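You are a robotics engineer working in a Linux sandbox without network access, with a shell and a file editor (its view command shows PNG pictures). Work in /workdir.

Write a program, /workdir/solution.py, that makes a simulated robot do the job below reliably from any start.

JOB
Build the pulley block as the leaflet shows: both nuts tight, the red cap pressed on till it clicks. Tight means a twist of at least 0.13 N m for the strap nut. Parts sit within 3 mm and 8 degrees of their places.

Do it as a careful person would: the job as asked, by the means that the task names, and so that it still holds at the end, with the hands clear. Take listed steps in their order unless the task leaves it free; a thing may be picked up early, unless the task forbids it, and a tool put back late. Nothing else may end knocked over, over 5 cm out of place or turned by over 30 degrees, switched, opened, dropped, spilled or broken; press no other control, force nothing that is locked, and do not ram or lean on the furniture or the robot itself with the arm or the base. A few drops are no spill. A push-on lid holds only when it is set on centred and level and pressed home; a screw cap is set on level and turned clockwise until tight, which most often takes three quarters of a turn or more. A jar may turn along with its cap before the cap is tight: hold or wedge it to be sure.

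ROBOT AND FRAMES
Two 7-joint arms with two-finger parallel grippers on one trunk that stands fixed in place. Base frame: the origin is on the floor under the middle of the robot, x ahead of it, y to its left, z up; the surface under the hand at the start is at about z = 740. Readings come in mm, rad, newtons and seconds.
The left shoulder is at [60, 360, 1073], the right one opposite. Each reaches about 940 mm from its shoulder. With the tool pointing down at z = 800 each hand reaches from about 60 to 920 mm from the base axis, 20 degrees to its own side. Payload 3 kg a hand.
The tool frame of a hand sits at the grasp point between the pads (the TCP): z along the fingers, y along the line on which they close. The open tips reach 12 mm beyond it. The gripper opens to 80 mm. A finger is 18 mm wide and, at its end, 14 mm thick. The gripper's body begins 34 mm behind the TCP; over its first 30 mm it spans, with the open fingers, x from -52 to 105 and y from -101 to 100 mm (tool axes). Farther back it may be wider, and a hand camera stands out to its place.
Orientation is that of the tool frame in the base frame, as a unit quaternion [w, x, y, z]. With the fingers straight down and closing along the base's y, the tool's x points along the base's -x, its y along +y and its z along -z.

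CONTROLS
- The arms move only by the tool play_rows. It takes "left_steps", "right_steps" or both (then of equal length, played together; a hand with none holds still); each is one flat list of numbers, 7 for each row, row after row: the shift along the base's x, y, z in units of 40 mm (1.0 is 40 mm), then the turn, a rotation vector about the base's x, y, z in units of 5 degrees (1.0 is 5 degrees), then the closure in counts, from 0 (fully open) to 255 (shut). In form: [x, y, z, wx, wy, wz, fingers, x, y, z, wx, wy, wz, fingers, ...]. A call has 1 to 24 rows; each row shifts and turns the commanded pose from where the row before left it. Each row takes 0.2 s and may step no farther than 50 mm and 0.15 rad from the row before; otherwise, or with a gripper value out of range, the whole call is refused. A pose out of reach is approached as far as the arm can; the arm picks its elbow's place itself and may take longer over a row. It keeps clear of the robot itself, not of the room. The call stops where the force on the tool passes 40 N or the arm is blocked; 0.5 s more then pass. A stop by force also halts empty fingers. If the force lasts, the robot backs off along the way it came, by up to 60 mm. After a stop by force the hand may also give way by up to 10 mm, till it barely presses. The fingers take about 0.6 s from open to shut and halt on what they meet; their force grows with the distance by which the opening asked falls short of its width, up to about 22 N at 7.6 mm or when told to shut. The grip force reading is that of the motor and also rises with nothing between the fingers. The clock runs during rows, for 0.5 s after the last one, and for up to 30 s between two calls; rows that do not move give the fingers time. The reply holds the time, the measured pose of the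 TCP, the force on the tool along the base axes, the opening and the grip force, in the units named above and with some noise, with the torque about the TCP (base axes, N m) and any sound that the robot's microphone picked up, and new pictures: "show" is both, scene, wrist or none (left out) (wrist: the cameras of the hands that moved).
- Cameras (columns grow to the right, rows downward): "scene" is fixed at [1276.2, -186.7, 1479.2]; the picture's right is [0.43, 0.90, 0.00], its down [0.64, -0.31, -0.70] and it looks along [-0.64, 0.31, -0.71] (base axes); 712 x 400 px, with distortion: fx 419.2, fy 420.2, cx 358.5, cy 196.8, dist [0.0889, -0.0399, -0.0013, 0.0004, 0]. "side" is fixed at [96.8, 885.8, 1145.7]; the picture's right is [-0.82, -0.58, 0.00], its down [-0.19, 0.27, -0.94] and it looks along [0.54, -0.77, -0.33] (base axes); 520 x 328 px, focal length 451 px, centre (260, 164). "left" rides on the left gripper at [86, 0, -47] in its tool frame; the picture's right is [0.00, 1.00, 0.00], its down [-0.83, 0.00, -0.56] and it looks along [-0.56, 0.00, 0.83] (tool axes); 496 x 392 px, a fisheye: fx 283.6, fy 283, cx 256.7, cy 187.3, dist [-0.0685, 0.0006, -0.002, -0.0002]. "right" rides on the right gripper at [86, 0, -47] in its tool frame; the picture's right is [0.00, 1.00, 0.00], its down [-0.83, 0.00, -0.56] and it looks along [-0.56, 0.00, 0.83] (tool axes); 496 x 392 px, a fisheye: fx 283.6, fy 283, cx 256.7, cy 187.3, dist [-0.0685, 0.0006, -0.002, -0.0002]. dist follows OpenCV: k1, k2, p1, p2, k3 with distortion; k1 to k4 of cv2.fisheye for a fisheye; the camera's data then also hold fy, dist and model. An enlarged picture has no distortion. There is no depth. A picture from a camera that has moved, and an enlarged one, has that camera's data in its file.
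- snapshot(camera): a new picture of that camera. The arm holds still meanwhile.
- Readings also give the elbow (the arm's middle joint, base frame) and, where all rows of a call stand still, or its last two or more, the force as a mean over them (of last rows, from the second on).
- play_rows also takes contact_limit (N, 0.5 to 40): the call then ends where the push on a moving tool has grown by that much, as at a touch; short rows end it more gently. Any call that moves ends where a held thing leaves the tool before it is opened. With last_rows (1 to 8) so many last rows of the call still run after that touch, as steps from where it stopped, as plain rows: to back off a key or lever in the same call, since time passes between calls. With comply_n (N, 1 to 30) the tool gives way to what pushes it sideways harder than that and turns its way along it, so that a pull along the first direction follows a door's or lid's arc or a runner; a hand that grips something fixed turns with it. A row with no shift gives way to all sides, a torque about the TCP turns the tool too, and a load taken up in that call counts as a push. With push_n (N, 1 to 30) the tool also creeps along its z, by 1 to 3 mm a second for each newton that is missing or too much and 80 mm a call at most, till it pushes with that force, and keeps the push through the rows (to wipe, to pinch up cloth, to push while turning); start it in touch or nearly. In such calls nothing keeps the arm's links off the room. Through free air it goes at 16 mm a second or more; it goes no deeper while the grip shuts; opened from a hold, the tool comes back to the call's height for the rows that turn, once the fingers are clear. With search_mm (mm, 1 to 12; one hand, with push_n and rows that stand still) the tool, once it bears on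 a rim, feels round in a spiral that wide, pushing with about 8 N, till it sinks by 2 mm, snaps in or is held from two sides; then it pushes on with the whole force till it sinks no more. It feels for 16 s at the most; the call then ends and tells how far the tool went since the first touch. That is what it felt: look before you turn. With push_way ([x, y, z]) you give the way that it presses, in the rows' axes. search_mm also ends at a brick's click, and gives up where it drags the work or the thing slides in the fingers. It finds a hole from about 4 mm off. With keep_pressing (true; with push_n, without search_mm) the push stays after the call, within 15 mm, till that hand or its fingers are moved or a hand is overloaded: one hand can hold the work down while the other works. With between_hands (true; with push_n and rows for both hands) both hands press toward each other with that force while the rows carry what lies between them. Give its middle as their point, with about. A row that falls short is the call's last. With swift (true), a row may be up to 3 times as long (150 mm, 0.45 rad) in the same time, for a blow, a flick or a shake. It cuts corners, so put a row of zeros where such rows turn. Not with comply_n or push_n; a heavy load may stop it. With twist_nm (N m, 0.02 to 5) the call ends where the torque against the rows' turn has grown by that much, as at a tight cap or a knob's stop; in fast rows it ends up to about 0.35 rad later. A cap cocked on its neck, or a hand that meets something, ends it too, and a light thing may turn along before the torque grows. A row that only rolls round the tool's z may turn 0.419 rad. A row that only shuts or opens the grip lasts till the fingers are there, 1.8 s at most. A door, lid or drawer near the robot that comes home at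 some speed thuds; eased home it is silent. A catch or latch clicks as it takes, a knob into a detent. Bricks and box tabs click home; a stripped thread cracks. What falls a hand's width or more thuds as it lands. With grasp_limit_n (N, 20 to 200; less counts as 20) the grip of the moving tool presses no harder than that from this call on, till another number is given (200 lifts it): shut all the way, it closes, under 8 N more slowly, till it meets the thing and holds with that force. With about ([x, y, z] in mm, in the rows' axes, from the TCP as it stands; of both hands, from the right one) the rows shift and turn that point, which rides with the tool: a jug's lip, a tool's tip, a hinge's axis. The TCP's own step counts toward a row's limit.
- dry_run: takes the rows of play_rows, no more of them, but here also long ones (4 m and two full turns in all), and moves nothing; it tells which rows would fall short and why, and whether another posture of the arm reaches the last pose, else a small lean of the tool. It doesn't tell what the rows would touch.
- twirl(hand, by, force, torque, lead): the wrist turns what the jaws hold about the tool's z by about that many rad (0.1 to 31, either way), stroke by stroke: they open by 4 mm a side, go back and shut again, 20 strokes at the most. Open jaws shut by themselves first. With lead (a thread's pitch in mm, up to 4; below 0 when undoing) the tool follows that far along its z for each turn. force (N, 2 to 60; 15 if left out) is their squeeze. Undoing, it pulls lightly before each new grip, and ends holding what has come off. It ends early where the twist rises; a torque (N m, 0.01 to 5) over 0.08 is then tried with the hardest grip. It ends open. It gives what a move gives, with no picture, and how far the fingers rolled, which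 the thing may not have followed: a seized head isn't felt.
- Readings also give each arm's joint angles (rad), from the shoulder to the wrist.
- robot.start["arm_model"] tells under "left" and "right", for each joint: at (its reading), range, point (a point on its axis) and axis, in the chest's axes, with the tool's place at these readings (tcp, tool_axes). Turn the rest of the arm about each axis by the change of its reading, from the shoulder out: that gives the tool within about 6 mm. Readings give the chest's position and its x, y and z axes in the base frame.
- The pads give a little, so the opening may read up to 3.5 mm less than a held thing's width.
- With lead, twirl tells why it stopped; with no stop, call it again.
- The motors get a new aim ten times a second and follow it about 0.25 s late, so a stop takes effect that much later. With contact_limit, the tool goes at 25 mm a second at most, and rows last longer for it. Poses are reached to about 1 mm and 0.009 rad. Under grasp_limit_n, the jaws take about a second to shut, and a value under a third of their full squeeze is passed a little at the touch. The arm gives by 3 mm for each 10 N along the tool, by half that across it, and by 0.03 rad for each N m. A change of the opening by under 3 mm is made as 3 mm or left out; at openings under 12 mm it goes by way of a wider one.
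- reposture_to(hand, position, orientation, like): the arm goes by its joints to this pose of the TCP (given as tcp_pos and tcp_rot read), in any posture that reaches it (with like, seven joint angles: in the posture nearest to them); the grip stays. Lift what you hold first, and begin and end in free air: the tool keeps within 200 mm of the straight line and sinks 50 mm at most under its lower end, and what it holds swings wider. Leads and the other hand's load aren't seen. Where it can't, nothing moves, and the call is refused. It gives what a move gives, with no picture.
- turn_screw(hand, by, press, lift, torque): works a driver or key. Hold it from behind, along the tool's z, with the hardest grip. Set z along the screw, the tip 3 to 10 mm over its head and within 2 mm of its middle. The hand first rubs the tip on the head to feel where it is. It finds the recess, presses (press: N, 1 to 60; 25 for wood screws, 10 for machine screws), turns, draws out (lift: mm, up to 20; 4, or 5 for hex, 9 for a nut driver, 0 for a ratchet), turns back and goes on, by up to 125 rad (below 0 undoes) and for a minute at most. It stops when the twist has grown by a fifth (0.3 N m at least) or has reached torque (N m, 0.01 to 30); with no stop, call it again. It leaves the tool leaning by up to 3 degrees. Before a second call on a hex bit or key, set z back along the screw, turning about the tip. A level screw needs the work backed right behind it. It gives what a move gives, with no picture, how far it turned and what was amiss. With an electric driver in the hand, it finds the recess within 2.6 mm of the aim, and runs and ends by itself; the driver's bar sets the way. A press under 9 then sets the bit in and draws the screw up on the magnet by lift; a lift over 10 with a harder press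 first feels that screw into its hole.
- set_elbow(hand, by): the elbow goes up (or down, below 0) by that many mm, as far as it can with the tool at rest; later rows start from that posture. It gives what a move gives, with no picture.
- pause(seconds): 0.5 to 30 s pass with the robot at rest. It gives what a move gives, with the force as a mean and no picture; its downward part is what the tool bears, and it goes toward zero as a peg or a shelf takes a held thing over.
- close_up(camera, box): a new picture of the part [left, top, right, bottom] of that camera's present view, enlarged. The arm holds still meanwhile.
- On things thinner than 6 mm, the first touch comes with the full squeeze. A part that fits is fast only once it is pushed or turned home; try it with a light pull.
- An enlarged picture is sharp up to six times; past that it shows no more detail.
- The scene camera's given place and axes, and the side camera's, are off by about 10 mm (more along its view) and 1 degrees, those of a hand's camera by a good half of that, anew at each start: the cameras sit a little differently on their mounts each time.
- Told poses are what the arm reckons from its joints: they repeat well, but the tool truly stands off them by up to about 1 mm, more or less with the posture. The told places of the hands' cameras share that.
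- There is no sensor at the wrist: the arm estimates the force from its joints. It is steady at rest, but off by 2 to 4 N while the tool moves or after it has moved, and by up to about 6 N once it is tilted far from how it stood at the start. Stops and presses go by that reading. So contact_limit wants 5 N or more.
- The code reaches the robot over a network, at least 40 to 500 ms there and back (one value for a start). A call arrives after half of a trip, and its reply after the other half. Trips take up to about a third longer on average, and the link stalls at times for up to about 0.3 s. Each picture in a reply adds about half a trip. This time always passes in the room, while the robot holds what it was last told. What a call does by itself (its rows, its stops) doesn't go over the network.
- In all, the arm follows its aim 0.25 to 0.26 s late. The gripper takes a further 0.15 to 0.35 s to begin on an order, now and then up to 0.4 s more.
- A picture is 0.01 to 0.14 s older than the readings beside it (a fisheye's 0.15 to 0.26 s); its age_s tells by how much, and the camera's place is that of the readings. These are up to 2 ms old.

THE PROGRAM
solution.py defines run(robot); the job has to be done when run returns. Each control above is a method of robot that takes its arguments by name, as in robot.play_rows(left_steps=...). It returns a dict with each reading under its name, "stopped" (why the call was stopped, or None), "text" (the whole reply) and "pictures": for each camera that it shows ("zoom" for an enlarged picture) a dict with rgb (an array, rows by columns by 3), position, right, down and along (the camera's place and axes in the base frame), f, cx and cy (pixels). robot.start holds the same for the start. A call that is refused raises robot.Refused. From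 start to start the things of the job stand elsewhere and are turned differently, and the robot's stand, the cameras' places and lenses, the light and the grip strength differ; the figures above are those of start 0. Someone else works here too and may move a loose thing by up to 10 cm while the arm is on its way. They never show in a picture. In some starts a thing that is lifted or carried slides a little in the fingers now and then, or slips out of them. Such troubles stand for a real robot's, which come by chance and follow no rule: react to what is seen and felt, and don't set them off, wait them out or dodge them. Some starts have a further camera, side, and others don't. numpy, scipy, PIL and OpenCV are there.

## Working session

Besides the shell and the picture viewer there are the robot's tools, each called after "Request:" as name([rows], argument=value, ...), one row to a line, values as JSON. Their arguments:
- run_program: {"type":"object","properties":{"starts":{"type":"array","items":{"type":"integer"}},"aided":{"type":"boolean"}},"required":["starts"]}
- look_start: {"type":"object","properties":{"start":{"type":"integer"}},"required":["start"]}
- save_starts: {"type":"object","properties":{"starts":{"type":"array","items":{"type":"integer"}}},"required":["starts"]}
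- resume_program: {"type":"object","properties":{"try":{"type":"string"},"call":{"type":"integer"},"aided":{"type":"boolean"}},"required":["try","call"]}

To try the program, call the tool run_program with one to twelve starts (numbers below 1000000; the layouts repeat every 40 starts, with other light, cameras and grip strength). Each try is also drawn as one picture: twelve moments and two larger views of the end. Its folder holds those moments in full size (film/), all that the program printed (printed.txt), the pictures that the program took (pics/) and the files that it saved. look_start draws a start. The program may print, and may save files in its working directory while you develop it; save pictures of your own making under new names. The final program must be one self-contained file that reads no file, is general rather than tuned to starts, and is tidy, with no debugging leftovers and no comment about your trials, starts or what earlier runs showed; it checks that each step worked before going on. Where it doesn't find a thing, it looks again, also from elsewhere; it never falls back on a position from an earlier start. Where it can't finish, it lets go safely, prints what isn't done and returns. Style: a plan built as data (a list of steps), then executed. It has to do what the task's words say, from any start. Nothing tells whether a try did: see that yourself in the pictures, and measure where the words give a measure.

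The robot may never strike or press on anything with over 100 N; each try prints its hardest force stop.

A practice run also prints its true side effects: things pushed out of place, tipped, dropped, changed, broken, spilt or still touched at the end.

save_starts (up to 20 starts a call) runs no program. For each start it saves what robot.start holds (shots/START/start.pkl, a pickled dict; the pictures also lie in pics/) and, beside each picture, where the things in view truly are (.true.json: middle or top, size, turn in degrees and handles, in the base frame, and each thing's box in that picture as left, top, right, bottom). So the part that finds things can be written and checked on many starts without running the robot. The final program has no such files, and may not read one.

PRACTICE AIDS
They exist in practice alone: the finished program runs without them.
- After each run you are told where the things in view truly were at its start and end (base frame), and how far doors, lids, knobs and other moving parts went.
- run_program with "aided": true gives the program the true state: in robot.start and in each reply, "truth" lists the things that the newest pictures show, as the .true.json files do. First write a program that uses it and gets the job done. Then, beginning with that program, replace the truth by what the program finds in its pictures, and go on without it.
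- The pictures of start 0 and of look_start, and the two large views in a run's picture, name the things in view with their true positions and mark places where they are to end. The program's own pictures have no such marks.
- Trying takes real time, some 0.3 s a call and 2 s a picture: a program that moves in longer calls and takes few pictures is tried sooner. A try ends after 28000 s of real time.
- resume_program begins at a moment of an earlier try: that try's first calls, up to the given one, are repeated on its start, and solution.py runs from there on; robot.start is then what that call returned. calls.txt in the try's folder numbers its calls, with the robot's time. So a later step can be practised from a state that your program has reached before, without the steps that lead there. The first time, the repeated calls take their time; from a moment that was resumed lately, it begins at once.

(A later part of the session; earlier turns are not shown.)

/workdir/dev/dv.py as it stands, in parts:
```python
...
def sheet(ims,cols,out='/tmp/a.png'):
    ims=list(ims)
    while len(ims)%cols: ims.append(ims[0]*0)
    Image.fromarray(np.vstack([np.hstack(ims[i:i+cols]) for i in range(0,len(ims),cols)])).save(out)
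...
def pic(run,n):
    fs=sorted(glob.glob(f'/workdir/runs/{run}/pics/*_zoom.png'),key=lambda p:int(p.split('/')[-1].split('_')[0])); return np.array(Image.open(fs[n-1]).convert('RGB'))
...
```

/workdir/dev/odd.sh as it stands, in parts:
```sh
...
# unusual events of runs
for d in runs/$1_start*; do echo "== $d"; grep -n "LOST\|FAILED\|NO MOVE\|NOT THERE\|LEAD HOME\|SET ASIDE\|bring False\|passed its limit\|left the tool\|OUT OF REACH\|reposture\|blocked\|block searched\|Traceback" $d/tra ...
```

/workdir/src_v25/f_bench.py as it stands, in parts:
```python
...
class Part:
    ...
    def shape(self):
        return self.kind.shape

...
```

```bash
cd /workdir && cat dev/dv.py && ls runs/030_start54/pics | sed -n '205,226p' && grep -h "twirl\|SEAT nut\|bring.*bottom 8\|bring False bottom 9" runs/030_start4[0367]/trace.txt | sed "s/{[^}]*}//" | cut -c1-150
```

```text
from kit import *
import pickle
from PIL import Image
def load(run):
    L=pickle.load(open(f'/workdir/runs/{run}/log.pkl','rb')); D={}
    for tag,r in L:
        if tag and r.get('pictures'): D.setdefault(tag,[]).append(list(r['pictures'].values())[0])
    return D
def draw(view,shape,T,hidden=None,size=None,text='',shift=(0,0),crop=True):
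    _,px,_=model_edges(view,shape,T,hidden); px=px+shift
    im=view.rgb.copy(); k=1.0; o=np.zeros(2)
    if size:
        if crop and len(px):
            lo,hi=px.min(0),px.max(0); c=(lo+hi)/2; r=(hi-lo).max()*0.62+3
        else: c=view.size/2; r=view.size.max()/2
        k=size/2/r; o=c-r
        im=cv2.warpAffine(im,np.array([[k,0,-o[0]*k],[0,k,-o[1]*k]]),(size,size),flags=cv2.INTER_CUBIC)
    for p in (px-o)*k: cv2.circle(im,tuple(np.round(p*16).astype(int)),14,(255,0,255),-1,cv2.LINE_AA,4)
    im=np.ascontiguousarray(im[::-1,::-1]); 
    for i,t in enumerate(text.split('\n')): cv2.putText(im,t,(3,14+15*i),0,0.45,(255,255,0),1,cv2.LINE_AA)
    return im
def sheet(ims,cols,out='/tmp/a.png'):
    ims=list(ims)
    while len(ims)%cols: ims.append(ims[0]*0)
    Image.fromarray(np.vstack([np.hstack(ims[i:i+cols]) for i in range(0,len(ims),cols)])).save(out)
np.set_printoptions(precision=2,suppress=True,linewidth=160)
def loadviews(run):
    out=[]
    for tag,d,T,tool,w in pickle.load(open(f'/workdir/runs/{run}/views.pkl','rb')):
        v=View.__new__(View); v.__dict__=d|{'layers':None}; out.append((tag,v,T,tool,w))
    return out
def ortho(v,c,r,n=480,ax=((-1,0,0),(0,-1,0)),grid=2,label=2):
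    t=(np.arange(n)-n/2+.5)*2*r/n
    P=np.array(c,float)+t[:,None,None]*np.array(ax[0])+t[None,:,None]*np.array(ax[1])
    uv=v.project(P).astype(np.float32); im=cv2.remap(v.rgb,uv,None,cv2.INTER_CUBIC)
    im=(255*(im/255.)**0.7).astype(np.uint8); ov=im.copy()
    for g in np.arange(-(r//grid)*grid,r,grid):
        x=int(round(g/(2*r)*n+n/2-.5)); cv2.line(ov,(x,0),(x,n),(0,255,255),1); cv2.line(ov,(0,x),(n,x),(0,255,255),1)
        if round(g/grid)%label==0: cv2.putText(im,'%g'%g,(x+1,10),0,.35,(255,255,255)); cv2.putText(im,'%g'%g,(1,x-1),0,.35,(255,255,255))
    return cv2.addWeighted(im,.8,ov,.2,0)
def survey_log(run):
    L=pickle.load(open(f'/workdir/runs/{run}/log.pkl','rb'))
    M={l[1]:l[2] for l in L if l[0]=='fit'}; B={l[1]:l[3] for l in L if l[0]=='fit'}
    cal={s:[View(l[2],M[s]) for l in L if l[0]=='cal' and l[1]==s] for s in M}
    tiles=[]
    for l in L:
        if l[0]=='tile': v=View(l[2],M[l[1]]); v.side=l[1]; v.truth=l[4]; v.tool=l[3]; tiles.append(v)
    return cal,tiles,B,M,L
def survey_data(run):
    C=pickle.load(open('/workdir/dev/cals.pkl','rb'))[run]
    L=pickle.load(open(f'/workdir/runs/{run}/log.pkl','rb'))
    tiles=[]
    for l in L:
        if l[0]=='tile': v=View(l[2],C[l[1]][0]); v.side=l[1]; v.tool=l[3]; tiles.append(v)
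    a,b=C['left'][1],C['right'][1]
    mat=pose([*(a[:2,3]+b[:2,3])/2,749],about(UP,(heading(a[:3,0])+heading(b[:3,0]))/2-90))
    return tiles,mat
SHAPES={k:v.shape for k,v in KINDS.items()}
def unpickle(path):
    out=[]; f=open(path,'rb')
    while True:
        try: out.append(pickle.load(f))
        except EOFError: return out
def mkview(d,rgb=None):
    v=View.__new__(View); v.__dict__=dict(d); v.rgb=cv2.imdecode(d['png'],1) if rgb is None else rgb; v.forget(); return v
def saved(run): return [(r[0],mkview(r[1]),*r[2:]) for r in unpickle(f'/workdir/runs/{run}/views.pkl')]
def crop(view,point,r,size=200,text=''):
    c=view.project(point); R=r*view.scale(point); k=size/2/R; o=c-R
    im=cv2.warpAffine(view.rgb,np.array([[k,0,-o[0]*k],[0,k,-o[1]*k]]),(size,size),flags=cv2.INTER_CUBIC); im=np.ascontiguousarray(im[::-1,::-1])
    for i,t in enumerate(text.split('\n')): cv2.putText(im,t,(3,14+15*i),0,0.45,(255,255,0),1,cv2.LINE_AA)
    return im
def tiles_of(run):
    import os
    if os.path.exists(f'/workdir/runs/{run}/views.pkl') and run>='024':
        R=[r for r in saved(run) if r[0]=='tile']; return [r[1] for r in R],R[0][2]
    return survey_data(run)
import glob
def pic(run,n):
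    fs=sorted(glob.glob(f'/workdir/runs/{run}/pics/*_zoom.png'),key=lambda p:int(p.split('/')[-1].split('_')[0])); return np.array(Image.open(fs[n-1]).convert('RGB'))
def records(run): return unpickle(f'/workdir/runs/{run}/fits.pkl')
def view_of(run,r): return mkview(r['view'],pic(run,r['view']['n']))
def bench_rec(run):
    r=[r for r in records(run) if r['ctx']=='bench'][0]; b=Bench(r['mat']); b.loose=[Part(n,p) for n,p in r['parts']]; return b
376_zoom.json
376_zoom.png
378_zoom.json
378_zoom.png
381_zoom.json
381_zoom.png
390_zoom.json
390_zoom.png
392_zoom.json
392_zoom.png
394_zoom.json
394_zoom.png
396_zoom.json
396_zoom.png
398_zoom.json
398_zoom.png
400_zoom.json
400_zoom.png
402_zoom.json
402_zoom.png
404_zoom.json
404_zoom.png
 446  768.7   bring False bottom 98.1 lat [-0.9 -0.3]
 465  799.1   bring True bottom 88.4 lat [-0.6 1.1]
 467  830.4     twirl l  tcp [715.7 145.8 857.0] F [-0.9 0.4 -0.9] w 31.9   rolled 6.301 
 468  894.8     twirl l  tcp [716.2 144.6 854.1] F [0.3 0.0 0.0] w 31.9   rolled 18.675 
 469  964.2     twirl l  tcp [715.9 145.6 852.5] F [-0.1 -1.0 0.4] w 31.9 STOP:the twist at the wrist rose to the torque asked for  rolled 12.636 
 470  977.4     twirl l  tcp [716.9 145.6 853.4] F [-0.6 -0.1 -1.2] w 31.6 STOP:the twist at the wrist rose to the torque asked for  rolled 0.035 
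 472  979.3   SEAT nut [0.1 -0.5 2.7] tilt 0.5 yaw -0.8
 502 1028.8   bring True bottom 88.4 lat [0.5 -0.1]
 504 1059.5     twirl r  tcp [711.7 56.4 852.7] F [1.3 0.8 0.5] w 31.9   rolled 6.301 
 505 1124.6     twirl r  tcp [711.8 56.5 848.6] F [1.3 1.7 -0.8] w 31.9   rolled 18.151 
 506 1195.6     twirl r  tcp [712.1 57.0 845.9] F [1.0 0.1 -1.9] w 32.1 STOP:the twist at the wrist rose to the torque asked for  rolled 13.491 
 507 1208.1     twirl r  tcp [711.7 57.1 845.9] F [1.3 0.3 -1.0] w 32.1 STOP:the twist at the wrist rose to the torque asked for  rolled 0.035 
 509 1210.0   SEAT nut [-1.1 -0.4 3.0] tilt 0.4 yaw -0.3
 526 1238.2   bring True bottom 82.6 lat [-0.4 0.5]
 563 1301.2   bring True bottom 88.2 lat [0.3 0.1]
 463  793.1   bring True bottom 87.5 lat [1.0 0.4]
 465  823.3     twirl r  tcp [614.5 93.8 853.4] F [-0.5 -0.9 0.3] w 33.0   rolled 6.301 
 466  886.0     twirl r  tcp [615.8 93.6 850.3] F [-0.8 -1.2 0.1] w 32.0   rolled 18.675 
 467  952.5     twirl r  tcp [617.4 93.3 848.5] F [1.4 -0.2 0.1] w 32.0 STOP:the twist at the wrist rose to the torque asked for  rolled 13.422 
 468  964.5     twirl r  tcp [618.4 93.4 848.7] F [1.5 -1.4 0.4] w 32.0 STOP:the twist at the wrist rose to the torque asked for  rolled 0.017 
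 470  966.4   SEAT nut [0.9 -2.1 -0.0] tilt 5.7 yaw -0.3
 497 1002.6   bring True bottom 87.9 lat [0.5 -0.8]
 499 1032.6     twirl r  tcp [611.7 3.8 853.5] F [-1.4 -0.9 0.2] w 32.0   rolled 6.301 
 500 1095.3     twirl r  tcp [611.0 4.1 850.9] F [0.8 -1.5 0.7] w 32.0   rolled 18.5 
 501 1161.7     twirl r  tcp [611.1 2.3 848.9] F [0.4 -0.8 -0.5] w 32.0 STOP:the twist at the wrist rose to the torque asked for  rolled 13.317 
 502 1174.0     twirl r  tcp [610.2 2.4 848.8] F [0.9 -0.4 0.1] w 32.0 STOP:the twist at the wrist rose to the torque asked for  rolled 0.035 
 504 1176.0   SEAT nut [-0.3 0.0 1.9] tilt 0.2 yaw -1.1
 521 1203.7   bring True bottom 82.2 lat [-0.4 -0.4]
 542 1236.0   bring True bottom 87.5 lat [0.5 0.1]
 511  917.1   bring True bottom 88.9 lat [0.1 0.9]
 513  947.2     twirl l  tcp [715.1 93.2 858.3] F [0.4 0.1 -1.5] w 32.6   rolled 6.301 
 514 1010.7     twirl l  tcp [714.2 93.8 855.0] F [0.5 -0.4 -0.8] w 32.6   rolled 18.675 
 515 1076.4     twirl l  tcp [713.6 94.2 853.1] F [1.8 -1.3 -1.3] w 31.7 STOP:the twist at the wrist rose to the torque asked for  rolled 12.636 
 516 1088.3     twirl l  tcp [714.1 94.2 853.2] F [0.7 0.4 -1.0] w 31.7 STOP:the twist at the wrist rose to the torque asked for  rolled 0.017 
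 518 1090.2   SEAT nut [0.4 0.3 2.7] tilt 0.2 yaw 1.0
 547 1141.7   bring True bottom 87.9 lat [-0.2 0.8]
 549 1171.7     twirl l  tcp [713.2 4.9 852.5] F [0.7 -0.2 0.5] w 34.3   rolled 6.301 
 550 1234.9     twirl l  tcp [712.4 5.5 849.4] F [0.7 -0.4 0.3] w 34.1   rolled 18.5 
 551 1302.8     twirl l  tcp [713.3 5.3 848.9] F [0.3 -0.5 -0.3] w 31.9 STOP:the twist at the wrist rose to the torque asked for  rolled 13.439 
 552 1314.9     twirl l  tcp [712.4 4.4 848.7] F [0.1 0.0 -0.5] w 31.9 STOP:the twist at the wrist rose to the torque asked for  rolled 0.017 
 554 1316.7   SEAT nut [1.2 1.0 2.1] tilt 1.0 yaw 2.0
 567 1334.9   bring True bottom 82.3 lat [0.4 0.1]
 623 1439.1   bring True bottom 87.6 lat [0.1 0.0]
 415  703.3   bring True bottom 88.1 lat [0.1 -0.4]
 417  733.2     twirl l  tcp [716.3 142.7 854.0] F [1.6 1.4 -2.7] w 32.0   rolled 6.301 
 418  795.6     twirl l  tcp [715.7 142.9 851.3] F [3.0 -0.5 -0.4] w 32.0   rolled 18.675 
 419  861.5     twirl l  tcp [716.2 143.3 850.8] F [3.5 0.8 -1.3] w 32.2 STOP:the twist at the wrist rose to the torque asked for  rolled 13.317 
 420  924.0     twirl l  tcp [719.3 141.2 851.6] F [5.8 0.4 -1.2] w 32.0   rolled 9.215 
 421  935.6     twirl l  tcp [719.4 141.0 851.6] F [3.0 0.0 -0.1] w 32.0 STOP:the twist at the wrist rose to the torque asked for  rolled 0.035 
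 422  975.1     twirl l  tcp [719.2 141.6 852.1] F [2.3 0.1 -3.5] w 31.6 STOP:the twist at the wrist rose to the torque asked for  rolled 3.054 
 423 1008.5     twirl l  tcp [719.0 141.3 851.9] F [4.1 0.7 -0.9] w 33.6 STOP:the twist at the wrist rose to the torque asked for  rolled 2.88 
 425 1010.4   SEAT nut [0.3 -3.0 2.3] tilt 0.1 yaw -1.5
 435 1036.5     twirl l  tcp [716.1 142.8 850.7] F [3.9 0.7 -1.6] w 32.0 STOP:the twist at the wrist rose to the torque asked for  rolled 0.035 
 436 1048.0     twirl l  tcp [716.3 142.8 850.6] F [5.7 0.9 -1.6] w 32.0 STOP:the twist at the wrist rose to the torque asked for  rolled 0.0 
 438 1050.1   SEAT nut [-0.3 -2.3 2.8] tilt 0.4 yaw -1.2
 471 1110.0   bring True bottom 87.4 lat [0.2 0.5]
 473 1139.7     twirl l  tcp [711.2 54.4 853.5] F [3.2 0.1 -2.0] w 34.4   rolled 6.301 
 474 1203.0     twirl l  tcp [710.7 54.1 851.2] F [5.5 0.2 -1.9] w 34.0   rolled 18.5 
 475 1267.4     twirl l  tcp [710.3 53.6 849.4] F [4.6 0.7 -1.6] w 33.0 STOP:the twist at the wrist rose to the torque asked for  rolled 12.636 
 476 1302.5     twirl l  tcp [710.6 54.7 849.9] F [4.2 0.9 -1.3] w 31.8 STOP:the twist at the wrist rose to the torque asked for  rolled 3.089 
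 477 1313.8     twirl l  tcp [710.4 54.6 849.8] F [3.1 0.7 -1.8] w 32.2 STOP:the twist at the wrist rose to the torque asked for  rolled 0.035 
 479 1315.7   SEAT nut [1.0 0.1 2.1] tilt 0.2 yaw -0.2
 492 1334.7   bring True bottom 82.4 lat [-0.2 0.1]
 513 1364.4   bring True bottom 88.1 lat [0.2 0.6]
```

```bash
cd /workdir && cat > /tmp/v.py <<'E'
from dv import *
ims=[]
for n in (208,210,211,212,213,214,219,220):
    im=pic('030_start54',n); im=cv2.resize(im,(400,int(400*im.shape[0]/im.shape[1])))[::-1,::-1]
    o=np.zeros((400,400,3),np.uint8); o[:min(400,len(im))]=im[:400]; cv2.putText(o,str(n),(3,14),0,.5,(255,255,0)); ims.append(o)
sheet(ims,4)
E
./py /tmp/v.py; ls runs/030_start54 runs/030_start54/film; grep -n "^66[3-7]\|^ *66[3-7]" runs/030_start54/calls.txt | cut -c1-300
```

```text
runs/030_start54:
calls.txt
film
film.png
fits.pkl
fits0.jpg
fits1.jpg
fits2.jpg
fits3.jpg
pics
printed.txt
solution.py
trace.txt

runs/030_start54/film:
00_0s.png
01_43s.png
02_94s.png
03_164s.png
04_234s.png
05_372s.png
06_514s.png
07_789s.png
08_928s.png
09_1092s.png
10_1408s.png
11_1616s.png
663:663 1286.2 s twirl
664:664 1346.6 s twirl
665:665 1407.5 s twirl
666:666 1437.9 s twirl
667:667 1451.4 s twirl
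```

View /tmp/a.png

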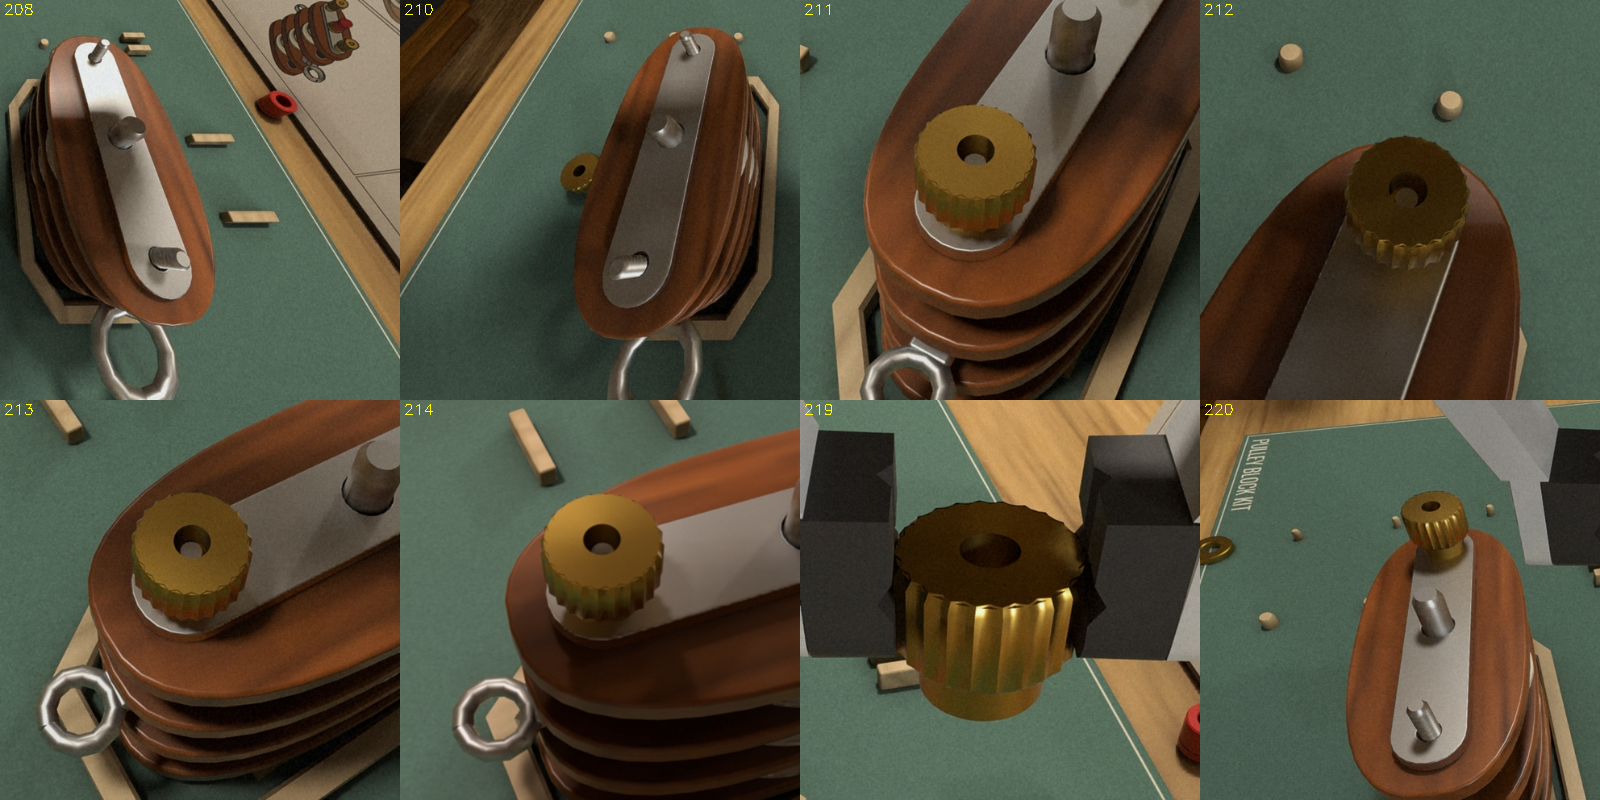

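```bash
cd /workdir && sed -n '/STEP 15/,$p' runs/030_start50/trace.txt | sed "s/; the commanded.*//" | cut -c1-190 | head -70
```

```text
 415  748.2 STEP 15 strap cpu 121 real 1252
 418  757.7      fit examine strap pic 121 sup 0.77 d [-0.8 -0.1 1.6] rot [0.8 0.6 -0.1]
 421  761.6      fit there strap pic 122 sup 0.74 d [-0.1 0.9 1.0] rot [0.7 0.2 -0.1]
 424  766.6     play_rows l {'contact_limit': 7.0} tcp [578.7 176.7 762.4] F [-1.6 -0.1 3.1] w 31.2    
 425  767.9      shut to 21.3
 425  767.9   take strap l (578 176 761 y-90 p0 r0)->(715 103 838 y-89 p0 r0) drop 0 cost 4 sh 0.8 st 474 w 21.3 g 43 
 427  771.9      fit load strap pic 123 sup 0.70 d [0.4 2.1 -1.4] rot [27.3 -0.4 0.4]
 428  771.9      fit pins PINS pic 124 sup 0.54 d [-0.4 0.0 -0.4] rot [0.0 -0.0 5.9]
 428  771.9      base [714.9 100.4 749.0] 90.1
 429  775.0     play_rows l {} tcp [715.2 104.2 867.0] F [-1.2 0.2 0.4] w 0.0 STOP:stopped in row 5 (left hand): the held thing left the tool
 429  775.0 LOST in check_hold [716 101 856]
 431  777.0      fit inspect strap pic 125 sup 0.24 d [0.7 0.6 -3.1] rot [-1.3 -1.7 0.2]
 433  783.0      fit inspect strap pic 126 sup 0.27 d [-2.8 -0.4 5.7] rot [1.7 1.8 -0.9]
 435  787.7      fit inspect strap pic 127 sup 0.30 d [-1.9 0.2 10.8] rot [-5.7 11.5 0.3]
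 435  787.7 LOST in inspect [715 100 827]
 437  793.2 block searched; missing {} cpu 134 [('strap', '[732 101 827]', '0.70 t0')]
 439  807.3      fit examine strap pic 129 sup 0.80 d [0.2 -0.2 -0.0] rot [0.3 1.9 0.2]
 442  812.6      fit there strap pic 130 sup 0.76 d [0.4 0.1 0.3] rot [0.6 2.2 -0.1]
 444  816.6     play_rows l {'contact_limit': 7.0} tcp [731.4 77.8 839.3] F [-0.6 -0.2 0.7] w 30.9    
 445  818.0      shut to 0.0
 446  819.4   take strap l (731 78 838 y-90 p0 r0)->(583 79 762 y-120 p0 r0) drop 0 cost 34 RELAY sh 0.7 st 641 w 30.9 g 0 FAILED
 448  821.8      fit examine strap pic 131 sup 0.16 d [3.4 -1.7 -0.2] rot [-1.2 0.4 0.2]
 448  821.8      fit examine strap pic 131 sup 0.07 d [-12.5 -3.1 -0.4] rot [-3.2 1.9 90.5]
 448  821.8 LOST in examine [732 101 827]
 450  826.8 block searched; missing {'strap': 1} cpu 149 []
 452  838.9 survey done; missing {'strap': 1} cpu 149
 454  842.0 block searched; missing {'strap': 1} cpu 158 []
 462  861.8      seen strap 0.65 [796 97 751] tilt 0 pic 137
 462  861.8 survey done; missing {} cpu 160
 464  866.5      fit examine strap pic 139 sup 0.78 d [0.5 0.2 0.5] rot [-0.2 -0.2 -0.8]
 464  866.5   NO MOVE
 466  869.6      fit examine washer pic 140 sup 0.71 d [0.2 0.8 0.5] rot [0.3 0.2 2.4]
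 469  874.1      fit there washer pic 141 sup 0.77 d [0.1 -0.4 0.6] rot [0.1 0.3 0.1]
 471  877.9     play_rows l {'contact_limit': 7.0} tcp [824.3 210.4 761.7] F [-2.1 -0.2 1.4] w 34.1    
 472  879.1      shut to 22.4
 472  879.1   take washer l (824 210 761 y0 p0 r0)->(596 156 762 y-59 p0 r0) drop 0 cost 28 RELAY sh 0.8 st 699 w 22.4 g 43 
 474  885.2     play_rows l {'contact_limit': 7.0} tcp [595.9 156.6 761.6] F [-2.0 -0.1 3.4] w 22.4    
 477  890.8      fit examine strap pic 142 sup 0.77 d [-0.2 -0.2 0.8] rot [-0.2 -0.0 -0.0]
 477  890.8   NO MOVE
```

```bash
cd /workdir && awk '$1>=376 && $1<=412' runs/030_start56/trace.txt | sed "s/; the commanded.*//" | cut -c1-190
```

```text
 377  698.0      fit examine spacer pic 112 sup 0.81 d [1.9 0.6 0.5] rot [0.1 0.2 5.0]
 380  701.7      fit there spacer pic 113 sup 0.78 d [-0.6 0.1 0.7] rot [0.2 0.1 0.7]
 381  704.4     play_rows l {'contact_limit': 7.0} tcp [701.2 446.5 763.6] F [0.0 -0.6 -0.4] w 26.9    
 382  705.5      shut to 17.1
 382  705.5   take spacer l (700 446 763 y-30 p0 r0)->(615 56 817 y-74 p0 r0) drop 0 cost 0 sh 1.2 st 568 w 17.1 g 31 
 384  710.3      fit load spacer pic 114 sup 0.88 d [-0.3 0.8 0.5] rot [26.0 7.7 -0.1]
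 385  710.3      fit pins PINS pic 115 sup 0.61 d [0.4 0.6 0.6] rot [0.1 -0.0 5.9]
 385  710.3      base [615.4 101.3 748.9] 90.0
 391  721.6     play_rows l {'contact_limit': 7.0} tcp [616.2 56.0 818.7] F [-0.7 1.2 0.0] w 17.1 STOP:stopped in row 12 (left hand): the force on the tool passed its limit at 40 N (the read
 391  721.6   bring True bottom 55.5 lat [0.6 -0.2]
 394  725.3      fit inspect spacer pic 116 sup 0.65 d [0.2 0.2 1.2] rot [0.0 0.5 -1.7]
 394  725.3   SEAT spacer [0.2 -0.2 1.2] tilt 0.5 yaw -1.7
 394  725.3 STEP 14 cheek cpu 123 real 1234
 397  733.5      fit examine cheek pic 117 sup 0.74 d [0.4 0.7 -1.2] rot [0.6 2.0 0.0]
 400  738.4      fit there cheek pic 118 sup 0.75 d [0.0 0.6 0.3] rot [-0.1 0.3 -0.1]
 404  744.5     play_rows r {'contact_limit': 7.0} tcp [720.5 -168.5 767.0] F [0.3 1.6 -0.4] w 67.9    
 405  746.4      shut to 58.0
 405  746.4   take cheek r (720 -168 767 y90 p0 r0)->(615 101 830 y90 p0 r0) drop 2 cost 0 sh 1.0 st 608 w 58.0 g 31 
 406  748.2     play_rows r {} tcp [716.0 -142.6 804.2] F [1.2 1.1 -0.8] w 6.1 STOP:stopped in row 5 (right hand): the held thing left the tool
 406  748.2 LOST in check_hold [716 -142 798]
 408  752.0      seen strap 0.20 [822 -109 742] tilt 0 pic 119
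 408  752.0      seen cheek 0.79 [720 -167 760] tilt 0 pic 119
 408  752.0 survey done; missing {} cpu 124
 410  757.0      fit examine cheek pic 120 sup 0.74 d [-0.1 0.1 -0.8] rot [0.6 2.3 0.1]
```

```bash
cd /workdir && show(){ echo "== $1"; awk -v a=$2 -v b=$3 '$1>=a && $1<=b' runs/030_start$1/trace.txt | sed "s/; the commanded.*//; s/{'contact_limit': 7.0}//; s/stopped in //" | awk '{$1=$1};1' | cut -c1-150; }; show 43 86 100; show 43 206 218; show 54 212 240; show 50 318 338
```

```text
== 43
88 170.1 fit examine bush pic 36 sup 0.82 d [-0.4 0.0 0.8] rot [0.5 0.3 0.9]
91 174.0 fit there bush pic 37 sup 0.88 d [0.2 0.4 0.6] rot [0.3 0.1 0.3]
92 176.4 play_rows l tcp [644.2 204.9 763.6] F [0.8 -1.3 0.6] w 24.8
93 177.8 shut to 15.2
93 177.8 take bush l (643 205 763 y-59 p0 r0)->(614 49 812 y-74 p0 r0) drop 39 cost 4 sh 1.2 st 526 w 15.2 g 23
95 180.9 fit load bush pic 38 sup 0.87 d [-0.4 0.3 0.9] rot [26.5 6.5 0.2]
96 180.9 fit pins PINS pic 39 sup 0.61 d [0.9 0.7 0.1] rot [0.0 -0.0 5.7]
96 180.9 base [615.4 50.3 749.1] 89.8
96 180.9 bring False bottom 135.9 lat [-1.1 -0.5]
96 180.9 SET ASIDE bush
98 187.1 play_rows l tcp [524.9 198.9 763.4] F [0.7 -1.3 1.8] w 15.2
== 43
208 367.4 fit examine bush pic 69 sup 0.87 d [-1.1 -0.6 0.5] rot [-0.2 0.3 -0.9]
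211 371.6 fit there bush pic 70 sup 0.84 d [0.3 -0.0 0.7] rot [-0.1 0.5 -0.4]
212 374.1 play_rows r tcp [463.7 66.6 764.2] F [1.1 -0.5 1.5] w 25.1
213 375.4 shut to 14.5
213 375.4 take bush r (463 66 763 y59 p0 r0)->(615 50 813 y75 p0 r0) drop 17 cost 2 sh 1.2 st 510 w 14.5 g 23
215 378.7 fit load bush pic 71 sup 0.75 d [-0.8 -0.3 0.6] rot [-26.4 6.9 -0.0]
216 378.7 fit pins PINS pic 72 sup 0.71 d [-0.9 -0.7 -0.1] rot [0.1 0.0 6.2]
216 378.7 base [614.1 49.7 749.2] 90.4
216 378.7 bring False bottom 136.9 lat [0.1 0.5]
216 378.7 SET ASIDE bush
218 385.7 play_rows r tcp [510.6 -146.2 763.8] F [0.7 -0.1 0.7] w 14.5 STOP:row 6 (right hand): the force on the tool changed by as much as was asked
== 54
214 431.9 fit there bush pic 70 sup 0.74 d [0.3 0.2 0.4] rot [-0.2 0.5 0.1]
218 438.3 play_rows r tcp [420.4 46.7 762.9] F [1.1 0.5 4.6] w 25.5
219 439.6 shut to 14.8
219 439.6 take bush r (419 46 763 y90 p0 r0)->(564 0 813 y89 p0 r0) drop 17 cost 2 sh 1.2 st 466 w 14.8 g 41
221 443.3 fit load bush pic 71 sup 0.59 d [-0.6 -0.3 0.5] rot [-27.3 -0.2 -0.2]
222 443.3 fit pins PINS pic 72 sup 0.64 d [-0.5 2.1 -0.6] rot [0.1 0.2 6.0]
222 443.3 base [564.2 2.4 748.5] 89.9
222 443.3 bring False bottom 136.0 lat [0.3 -2.8]
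222 443.3 SET ASIDE bush
224 450.3 play_rows r tcp [491.4 -73.5 762.9] F [1.4 -0.8 2.8] w 14.8
227 454.6 fit examine bush pic 73 sup 0.82 d [-0.0 0.1 -0.2] rot [-0.3 0.6 0.1]
230 458.4 fit there bush pic 74 sup 0.75 d [0.2 -0.2 -0.0] rot [-0.2 0.6 0.1]
234 464.7 play_rows r tcp [490.1 -72.9 763.4] F [2.4 0.1 3.7] w 24.9
235 466.1 shut to 14.8
235 466.1 take bush r (490 -73 763 y75 p0 r0)->(564 2 812 y89 p0 r0) drop 17 cost 2 sh 1.2 st 441 w 14.8 g 42
237 469.5 fit load bush pic 75 sup 0.58 d [-1.5 -0.2 0.1] rot [-27.2 0.3 0.2]
238 469.5 fit pins PINS pic 76 sup 0.65 d [-0.0 -0.1 -0.2] rot [0.1 0.2 6.0]
238 469.5 base [563.9 2.4 748.3] 90.0
238 469.5 bring False bottom 135.0 lat [-1.1 0.1]
238 469.5 SET ASIDE bush
240 476.6 play_rows r tcp [447.2 32.9 763.6] F [0.5 -1.2 2.5] w 14.8
== 50
318 588.8 play_rows l tcp [715.1 100.1 831.8] F [-0.4 -1.6 0.0] w 54.1 STOP:row 10 (left hand): the force on the tool changed by as much as was asked
321 592.5 fit load sheave pic 97 sup 0.73 d [-0.1 0.3 0.1] rot [26.0 6.4 0.3]
322 592.5 fit pins PINS pic 98 sup 0.64 d [0.2 0.6 0.1] rot [0.1 -0.0 5.8]
322 592.5 base [714.8 100.9 749.0] 89.9
325 599.6 play_rows l tcp [715.2 99.6 831.7] F [0.1 0.1 0.3] w 54.1 STOP:row 10 (left hand): the force on the tool changed by as much as was asked
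328 603.4 fit load sheave pic 99 sup 0.73 d [-0.3 -0.4 -0.1] rot [26.2 6.5 0.4]
329 603.4 fit pins PINS pic 100 sup 0.55 d [-0.1 -0.4 -0.2] rot [0.1 0.1 6.2]
329 603.4 base [714.7 100.5 748.8] 90.1
335 613.9 play_rows l tcp [715.0 99.3 831.7] F [-0.6 -0.6 -0.3] w 54.1 STOP:row 10 (left hand): the force on the tool changed by as much as was asked
336 615.3 bring False bottom 98.8 lat [-0.7 0.3]
336 615.3 SET ASIDE sheave
338 621.4 play_rows l tcp [670.5 -95.5 763.4] F [-1.0 0.7 -0.1] w 54.1
```

```bash
cd /workdir && show(){ echo "== $1"; awk -v a=$2 -v b=$3 '$1>=a && $1<=b' runs/030_start$1/trace.txt | sed "s/; the commanded.*//; s/{'contact_limit': 7.0}//; s/stopped in //" | awk '{$1=$1};1' | cut -c1-150; }; show 50 296 317 | grep -v "fit exam\|there"; show 50 339 362| grep -v "fit exam\|there"; for s in 43 55; do echo == $s; sed -n '/STEP square/,$p' runs/030_start$s/trace.txt | sed "s/; the commanded.*//; s/{'contact_limit': 7.0}//; s/stopped in //" | awk '{$1=$1};1' | cut -c1-130; done
```

```text
== 50
296 553.6 play_rows l tcp [714.7 100.1 817.4] F [-1.3 -0.1 2.0] w 15.1
296 553.6 bring True bottom 55.3 lat [-0.2 -0.0]
299 557.4 fit inspect bush pic 92 sup 0.69 d [0.0 0.2 1.7] rot [0.6 0.6 -2.0]
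299 557.4 SEAT bush [0.3 0.1 1.7] tilt 0.9 yaw -2.0
299 557.4 STEP 11 sheave cpu 110 real 971
308 571.8 play_rows l tcp [757.5 454.7 762.4] F [-1.6 -0.2 0.8] w 65.0
309 573.7 shut to 54.1
309 573.7 take sheave l (757 454 762 y-89 p11 r0)->(715 99 817 y-75 p-6 r0) drop -0 cost 2 sh 1.2 st 631 w 54.1 g 43
311 578.1 fit load sheave pic 95 sup 0.74 d [0.3 -0.2 0.3] rot [25.5 6.9 0.6]
312 578.1 fit pins PINS pic 96 sup 0.54 d [-0.2 -0.3 0.1] rot [0.1 0.1 6.1]
312 578.1 base [714.7 100.2 748.9] 90.0
== 50
348 634.9 play_rows l tcp [670.0 -94.0 762.6] F [-0.2 -0.9 1.4] w 64.0
349 636.8 shut to 53.8
349 636.8 take sheave l (670 -94 763 y-75 p0 r0)->(714 100 817 y-59 p0 r0) drop 0 cost 0 sh 1.2 st 681 w 53.8 g 43
351 640.4 fit load sheave pic 103 sup 0.66 d [0.2 -0.0 -0.1] rot [23.7 13.3 -0.4]
352 640.4 fit pins PINS pic 104 sup 0.58 d [0.3 0.2 -0.0] rot [0.0 -0.0 5.7]
352 640.4 base [714.9 100.8 748.8] 89.8
355 648.0 play_rows l tcp [714.3 100.8 817.5] F [-0.7 -1.7 1.6] w 53.6
355 648.0 bring True bottom 55.2 lat [-0.1 -0.2]
358 651.8 fit inspect sheave pic 105 sup 0.84 d [-0.5 0.0 0.9] rot [0.1 0.1 -0.2]
358 651.8 SEAT sheave [0.0 0.5 0.9] tilt 0.2 yaw -0.2
358 651.8 STEP 12 spacer cpu 115 real 1105
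== 43
550 1244.6 STEP square real 3680
552 1247.8 fit inspect cheek pic 152 sup 0.77 d [-0.2 1.4 1.3] rot [-3.5 3.1 -2.6]
552 1247.8 SEAT cheek [1.1 0.5 1.3] tilt 4.7 yaw -2.6
552 1247.8 LEAD HOME cheek
558 1258.3 play_rows r tcp [614.1 49.8 830.7] F [-0.9 -1.2 0.7] w 68.0
559 1260.2 shut to 58.4
559 1260.2 take cheek r (613 49 830 y83 p0 r0)->(614 49 830 y90 p0 r0) drop 0 cost 1 sh 1.0 st 602 w 58.4 g 22
560 1262.1 play_rows r tcp [614.2 50.0 831.1] F [-1.3 2.0 0.4] w 58.1
563 1266.5 fit inspect cheek pic 153 sup 0.75 d [-0.7 0.2 -0.9] rot [-1.0 -0.7 0.9]
563 1266.5 SEAT cheek [0.2 0.6 -0.9] tilt 1.2 yaw 0.9
== 55
540 1421.2 STEP square real 4036
542 1423.9 fit inspect cheek pic 151 sup 0.75 d [0.1 -0.0 -1.1] rot [1.7 1.1 -0.6]
542 1423.9 SEAT cheek [0.1 -0.1 -1.1] tilt 2.0 yaw -0.6
542 1423.9 LEAD HOME cheek
547 1439.5 play_rows l tcp [714.8 -50.8 830.4] F [-0.8 1.7 2.1] w 68.4
548 1441.8 shut to 58.1
548 1441.8 take cheek l (715 -50 830 y-96 p0 r0)->(714 -50 830 y-90 p0 r0) drop 0 cost 1 sh 1.0 st 686 w 58.1 g 28
549 1443.9 play_rows l tcp [715.3 -50.3 830.5] F [0.6 1.2 1.5] w 58.1
552 1448.2 fit inspect cheek pic 152 sup 0.64 d [0.8 0.4 2.5] rot [2.7 -3.1 -1.6]
552 1448.2 SEAT cheek [0.6 -0.9 2.6] tilt 4.1 yaw -1.6
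552 1448.2 LEAD HOME cheek
558 1460.0 play_rows l tcp [716.0 -49.8 830.2] F [-0.6 0.5 0.3] w 68.1
559 1462.1 shut to 58.3
559 1462.1 take cheek l (715 -49 830 y-91 p0 r0)->(714 -50 830 y-90 p0 r0) drop 0 cost 0 sh 1.0 st 686 w 58.3 g 28
560 1463.8 play_rows l tcp [715.1 -50.1 830.1] F [0.0 0.3 0.8] w 58.2
563 1468.0 fit inspect cheek pic 153 sup 0.68 d [-0.4 0.2 -1.3] rot [-0.8 -0.3 1.3]
563 1468.0 SEAT cheek [0.2 0.4 -1.3] tilt 0.8 yaw 1.3
563 1468.0 LEAD HOME cheek
569 1480.0 play_rows l tcp [714.5 -50.1 830.6] F [-1.3 0.5 1.2] w 68.2
570 1482.0 shut to 58.1
570 1482.0 take cheek l (714 -49 830 y-88 p0 r0)->(714 -50 830 y-90 p0 r0) drop 0 cost 0 sh 1.0 st 685 w 58.1 g 28
571 1483.7 play_rows l tcp [714.8 -50.0 830.6] F [-0.9 0.4 2.5] w 58.1
574 1487.9 fit inspect cheek pic 154 sup 0.69 d [-0.7 -0.1 -1.4] rot [-1.7 -0.6 0.5]
574 1487.9 SEAT cheek [-0.2 0.7 -1.4] tilt 1.8 yaw 0.5
```

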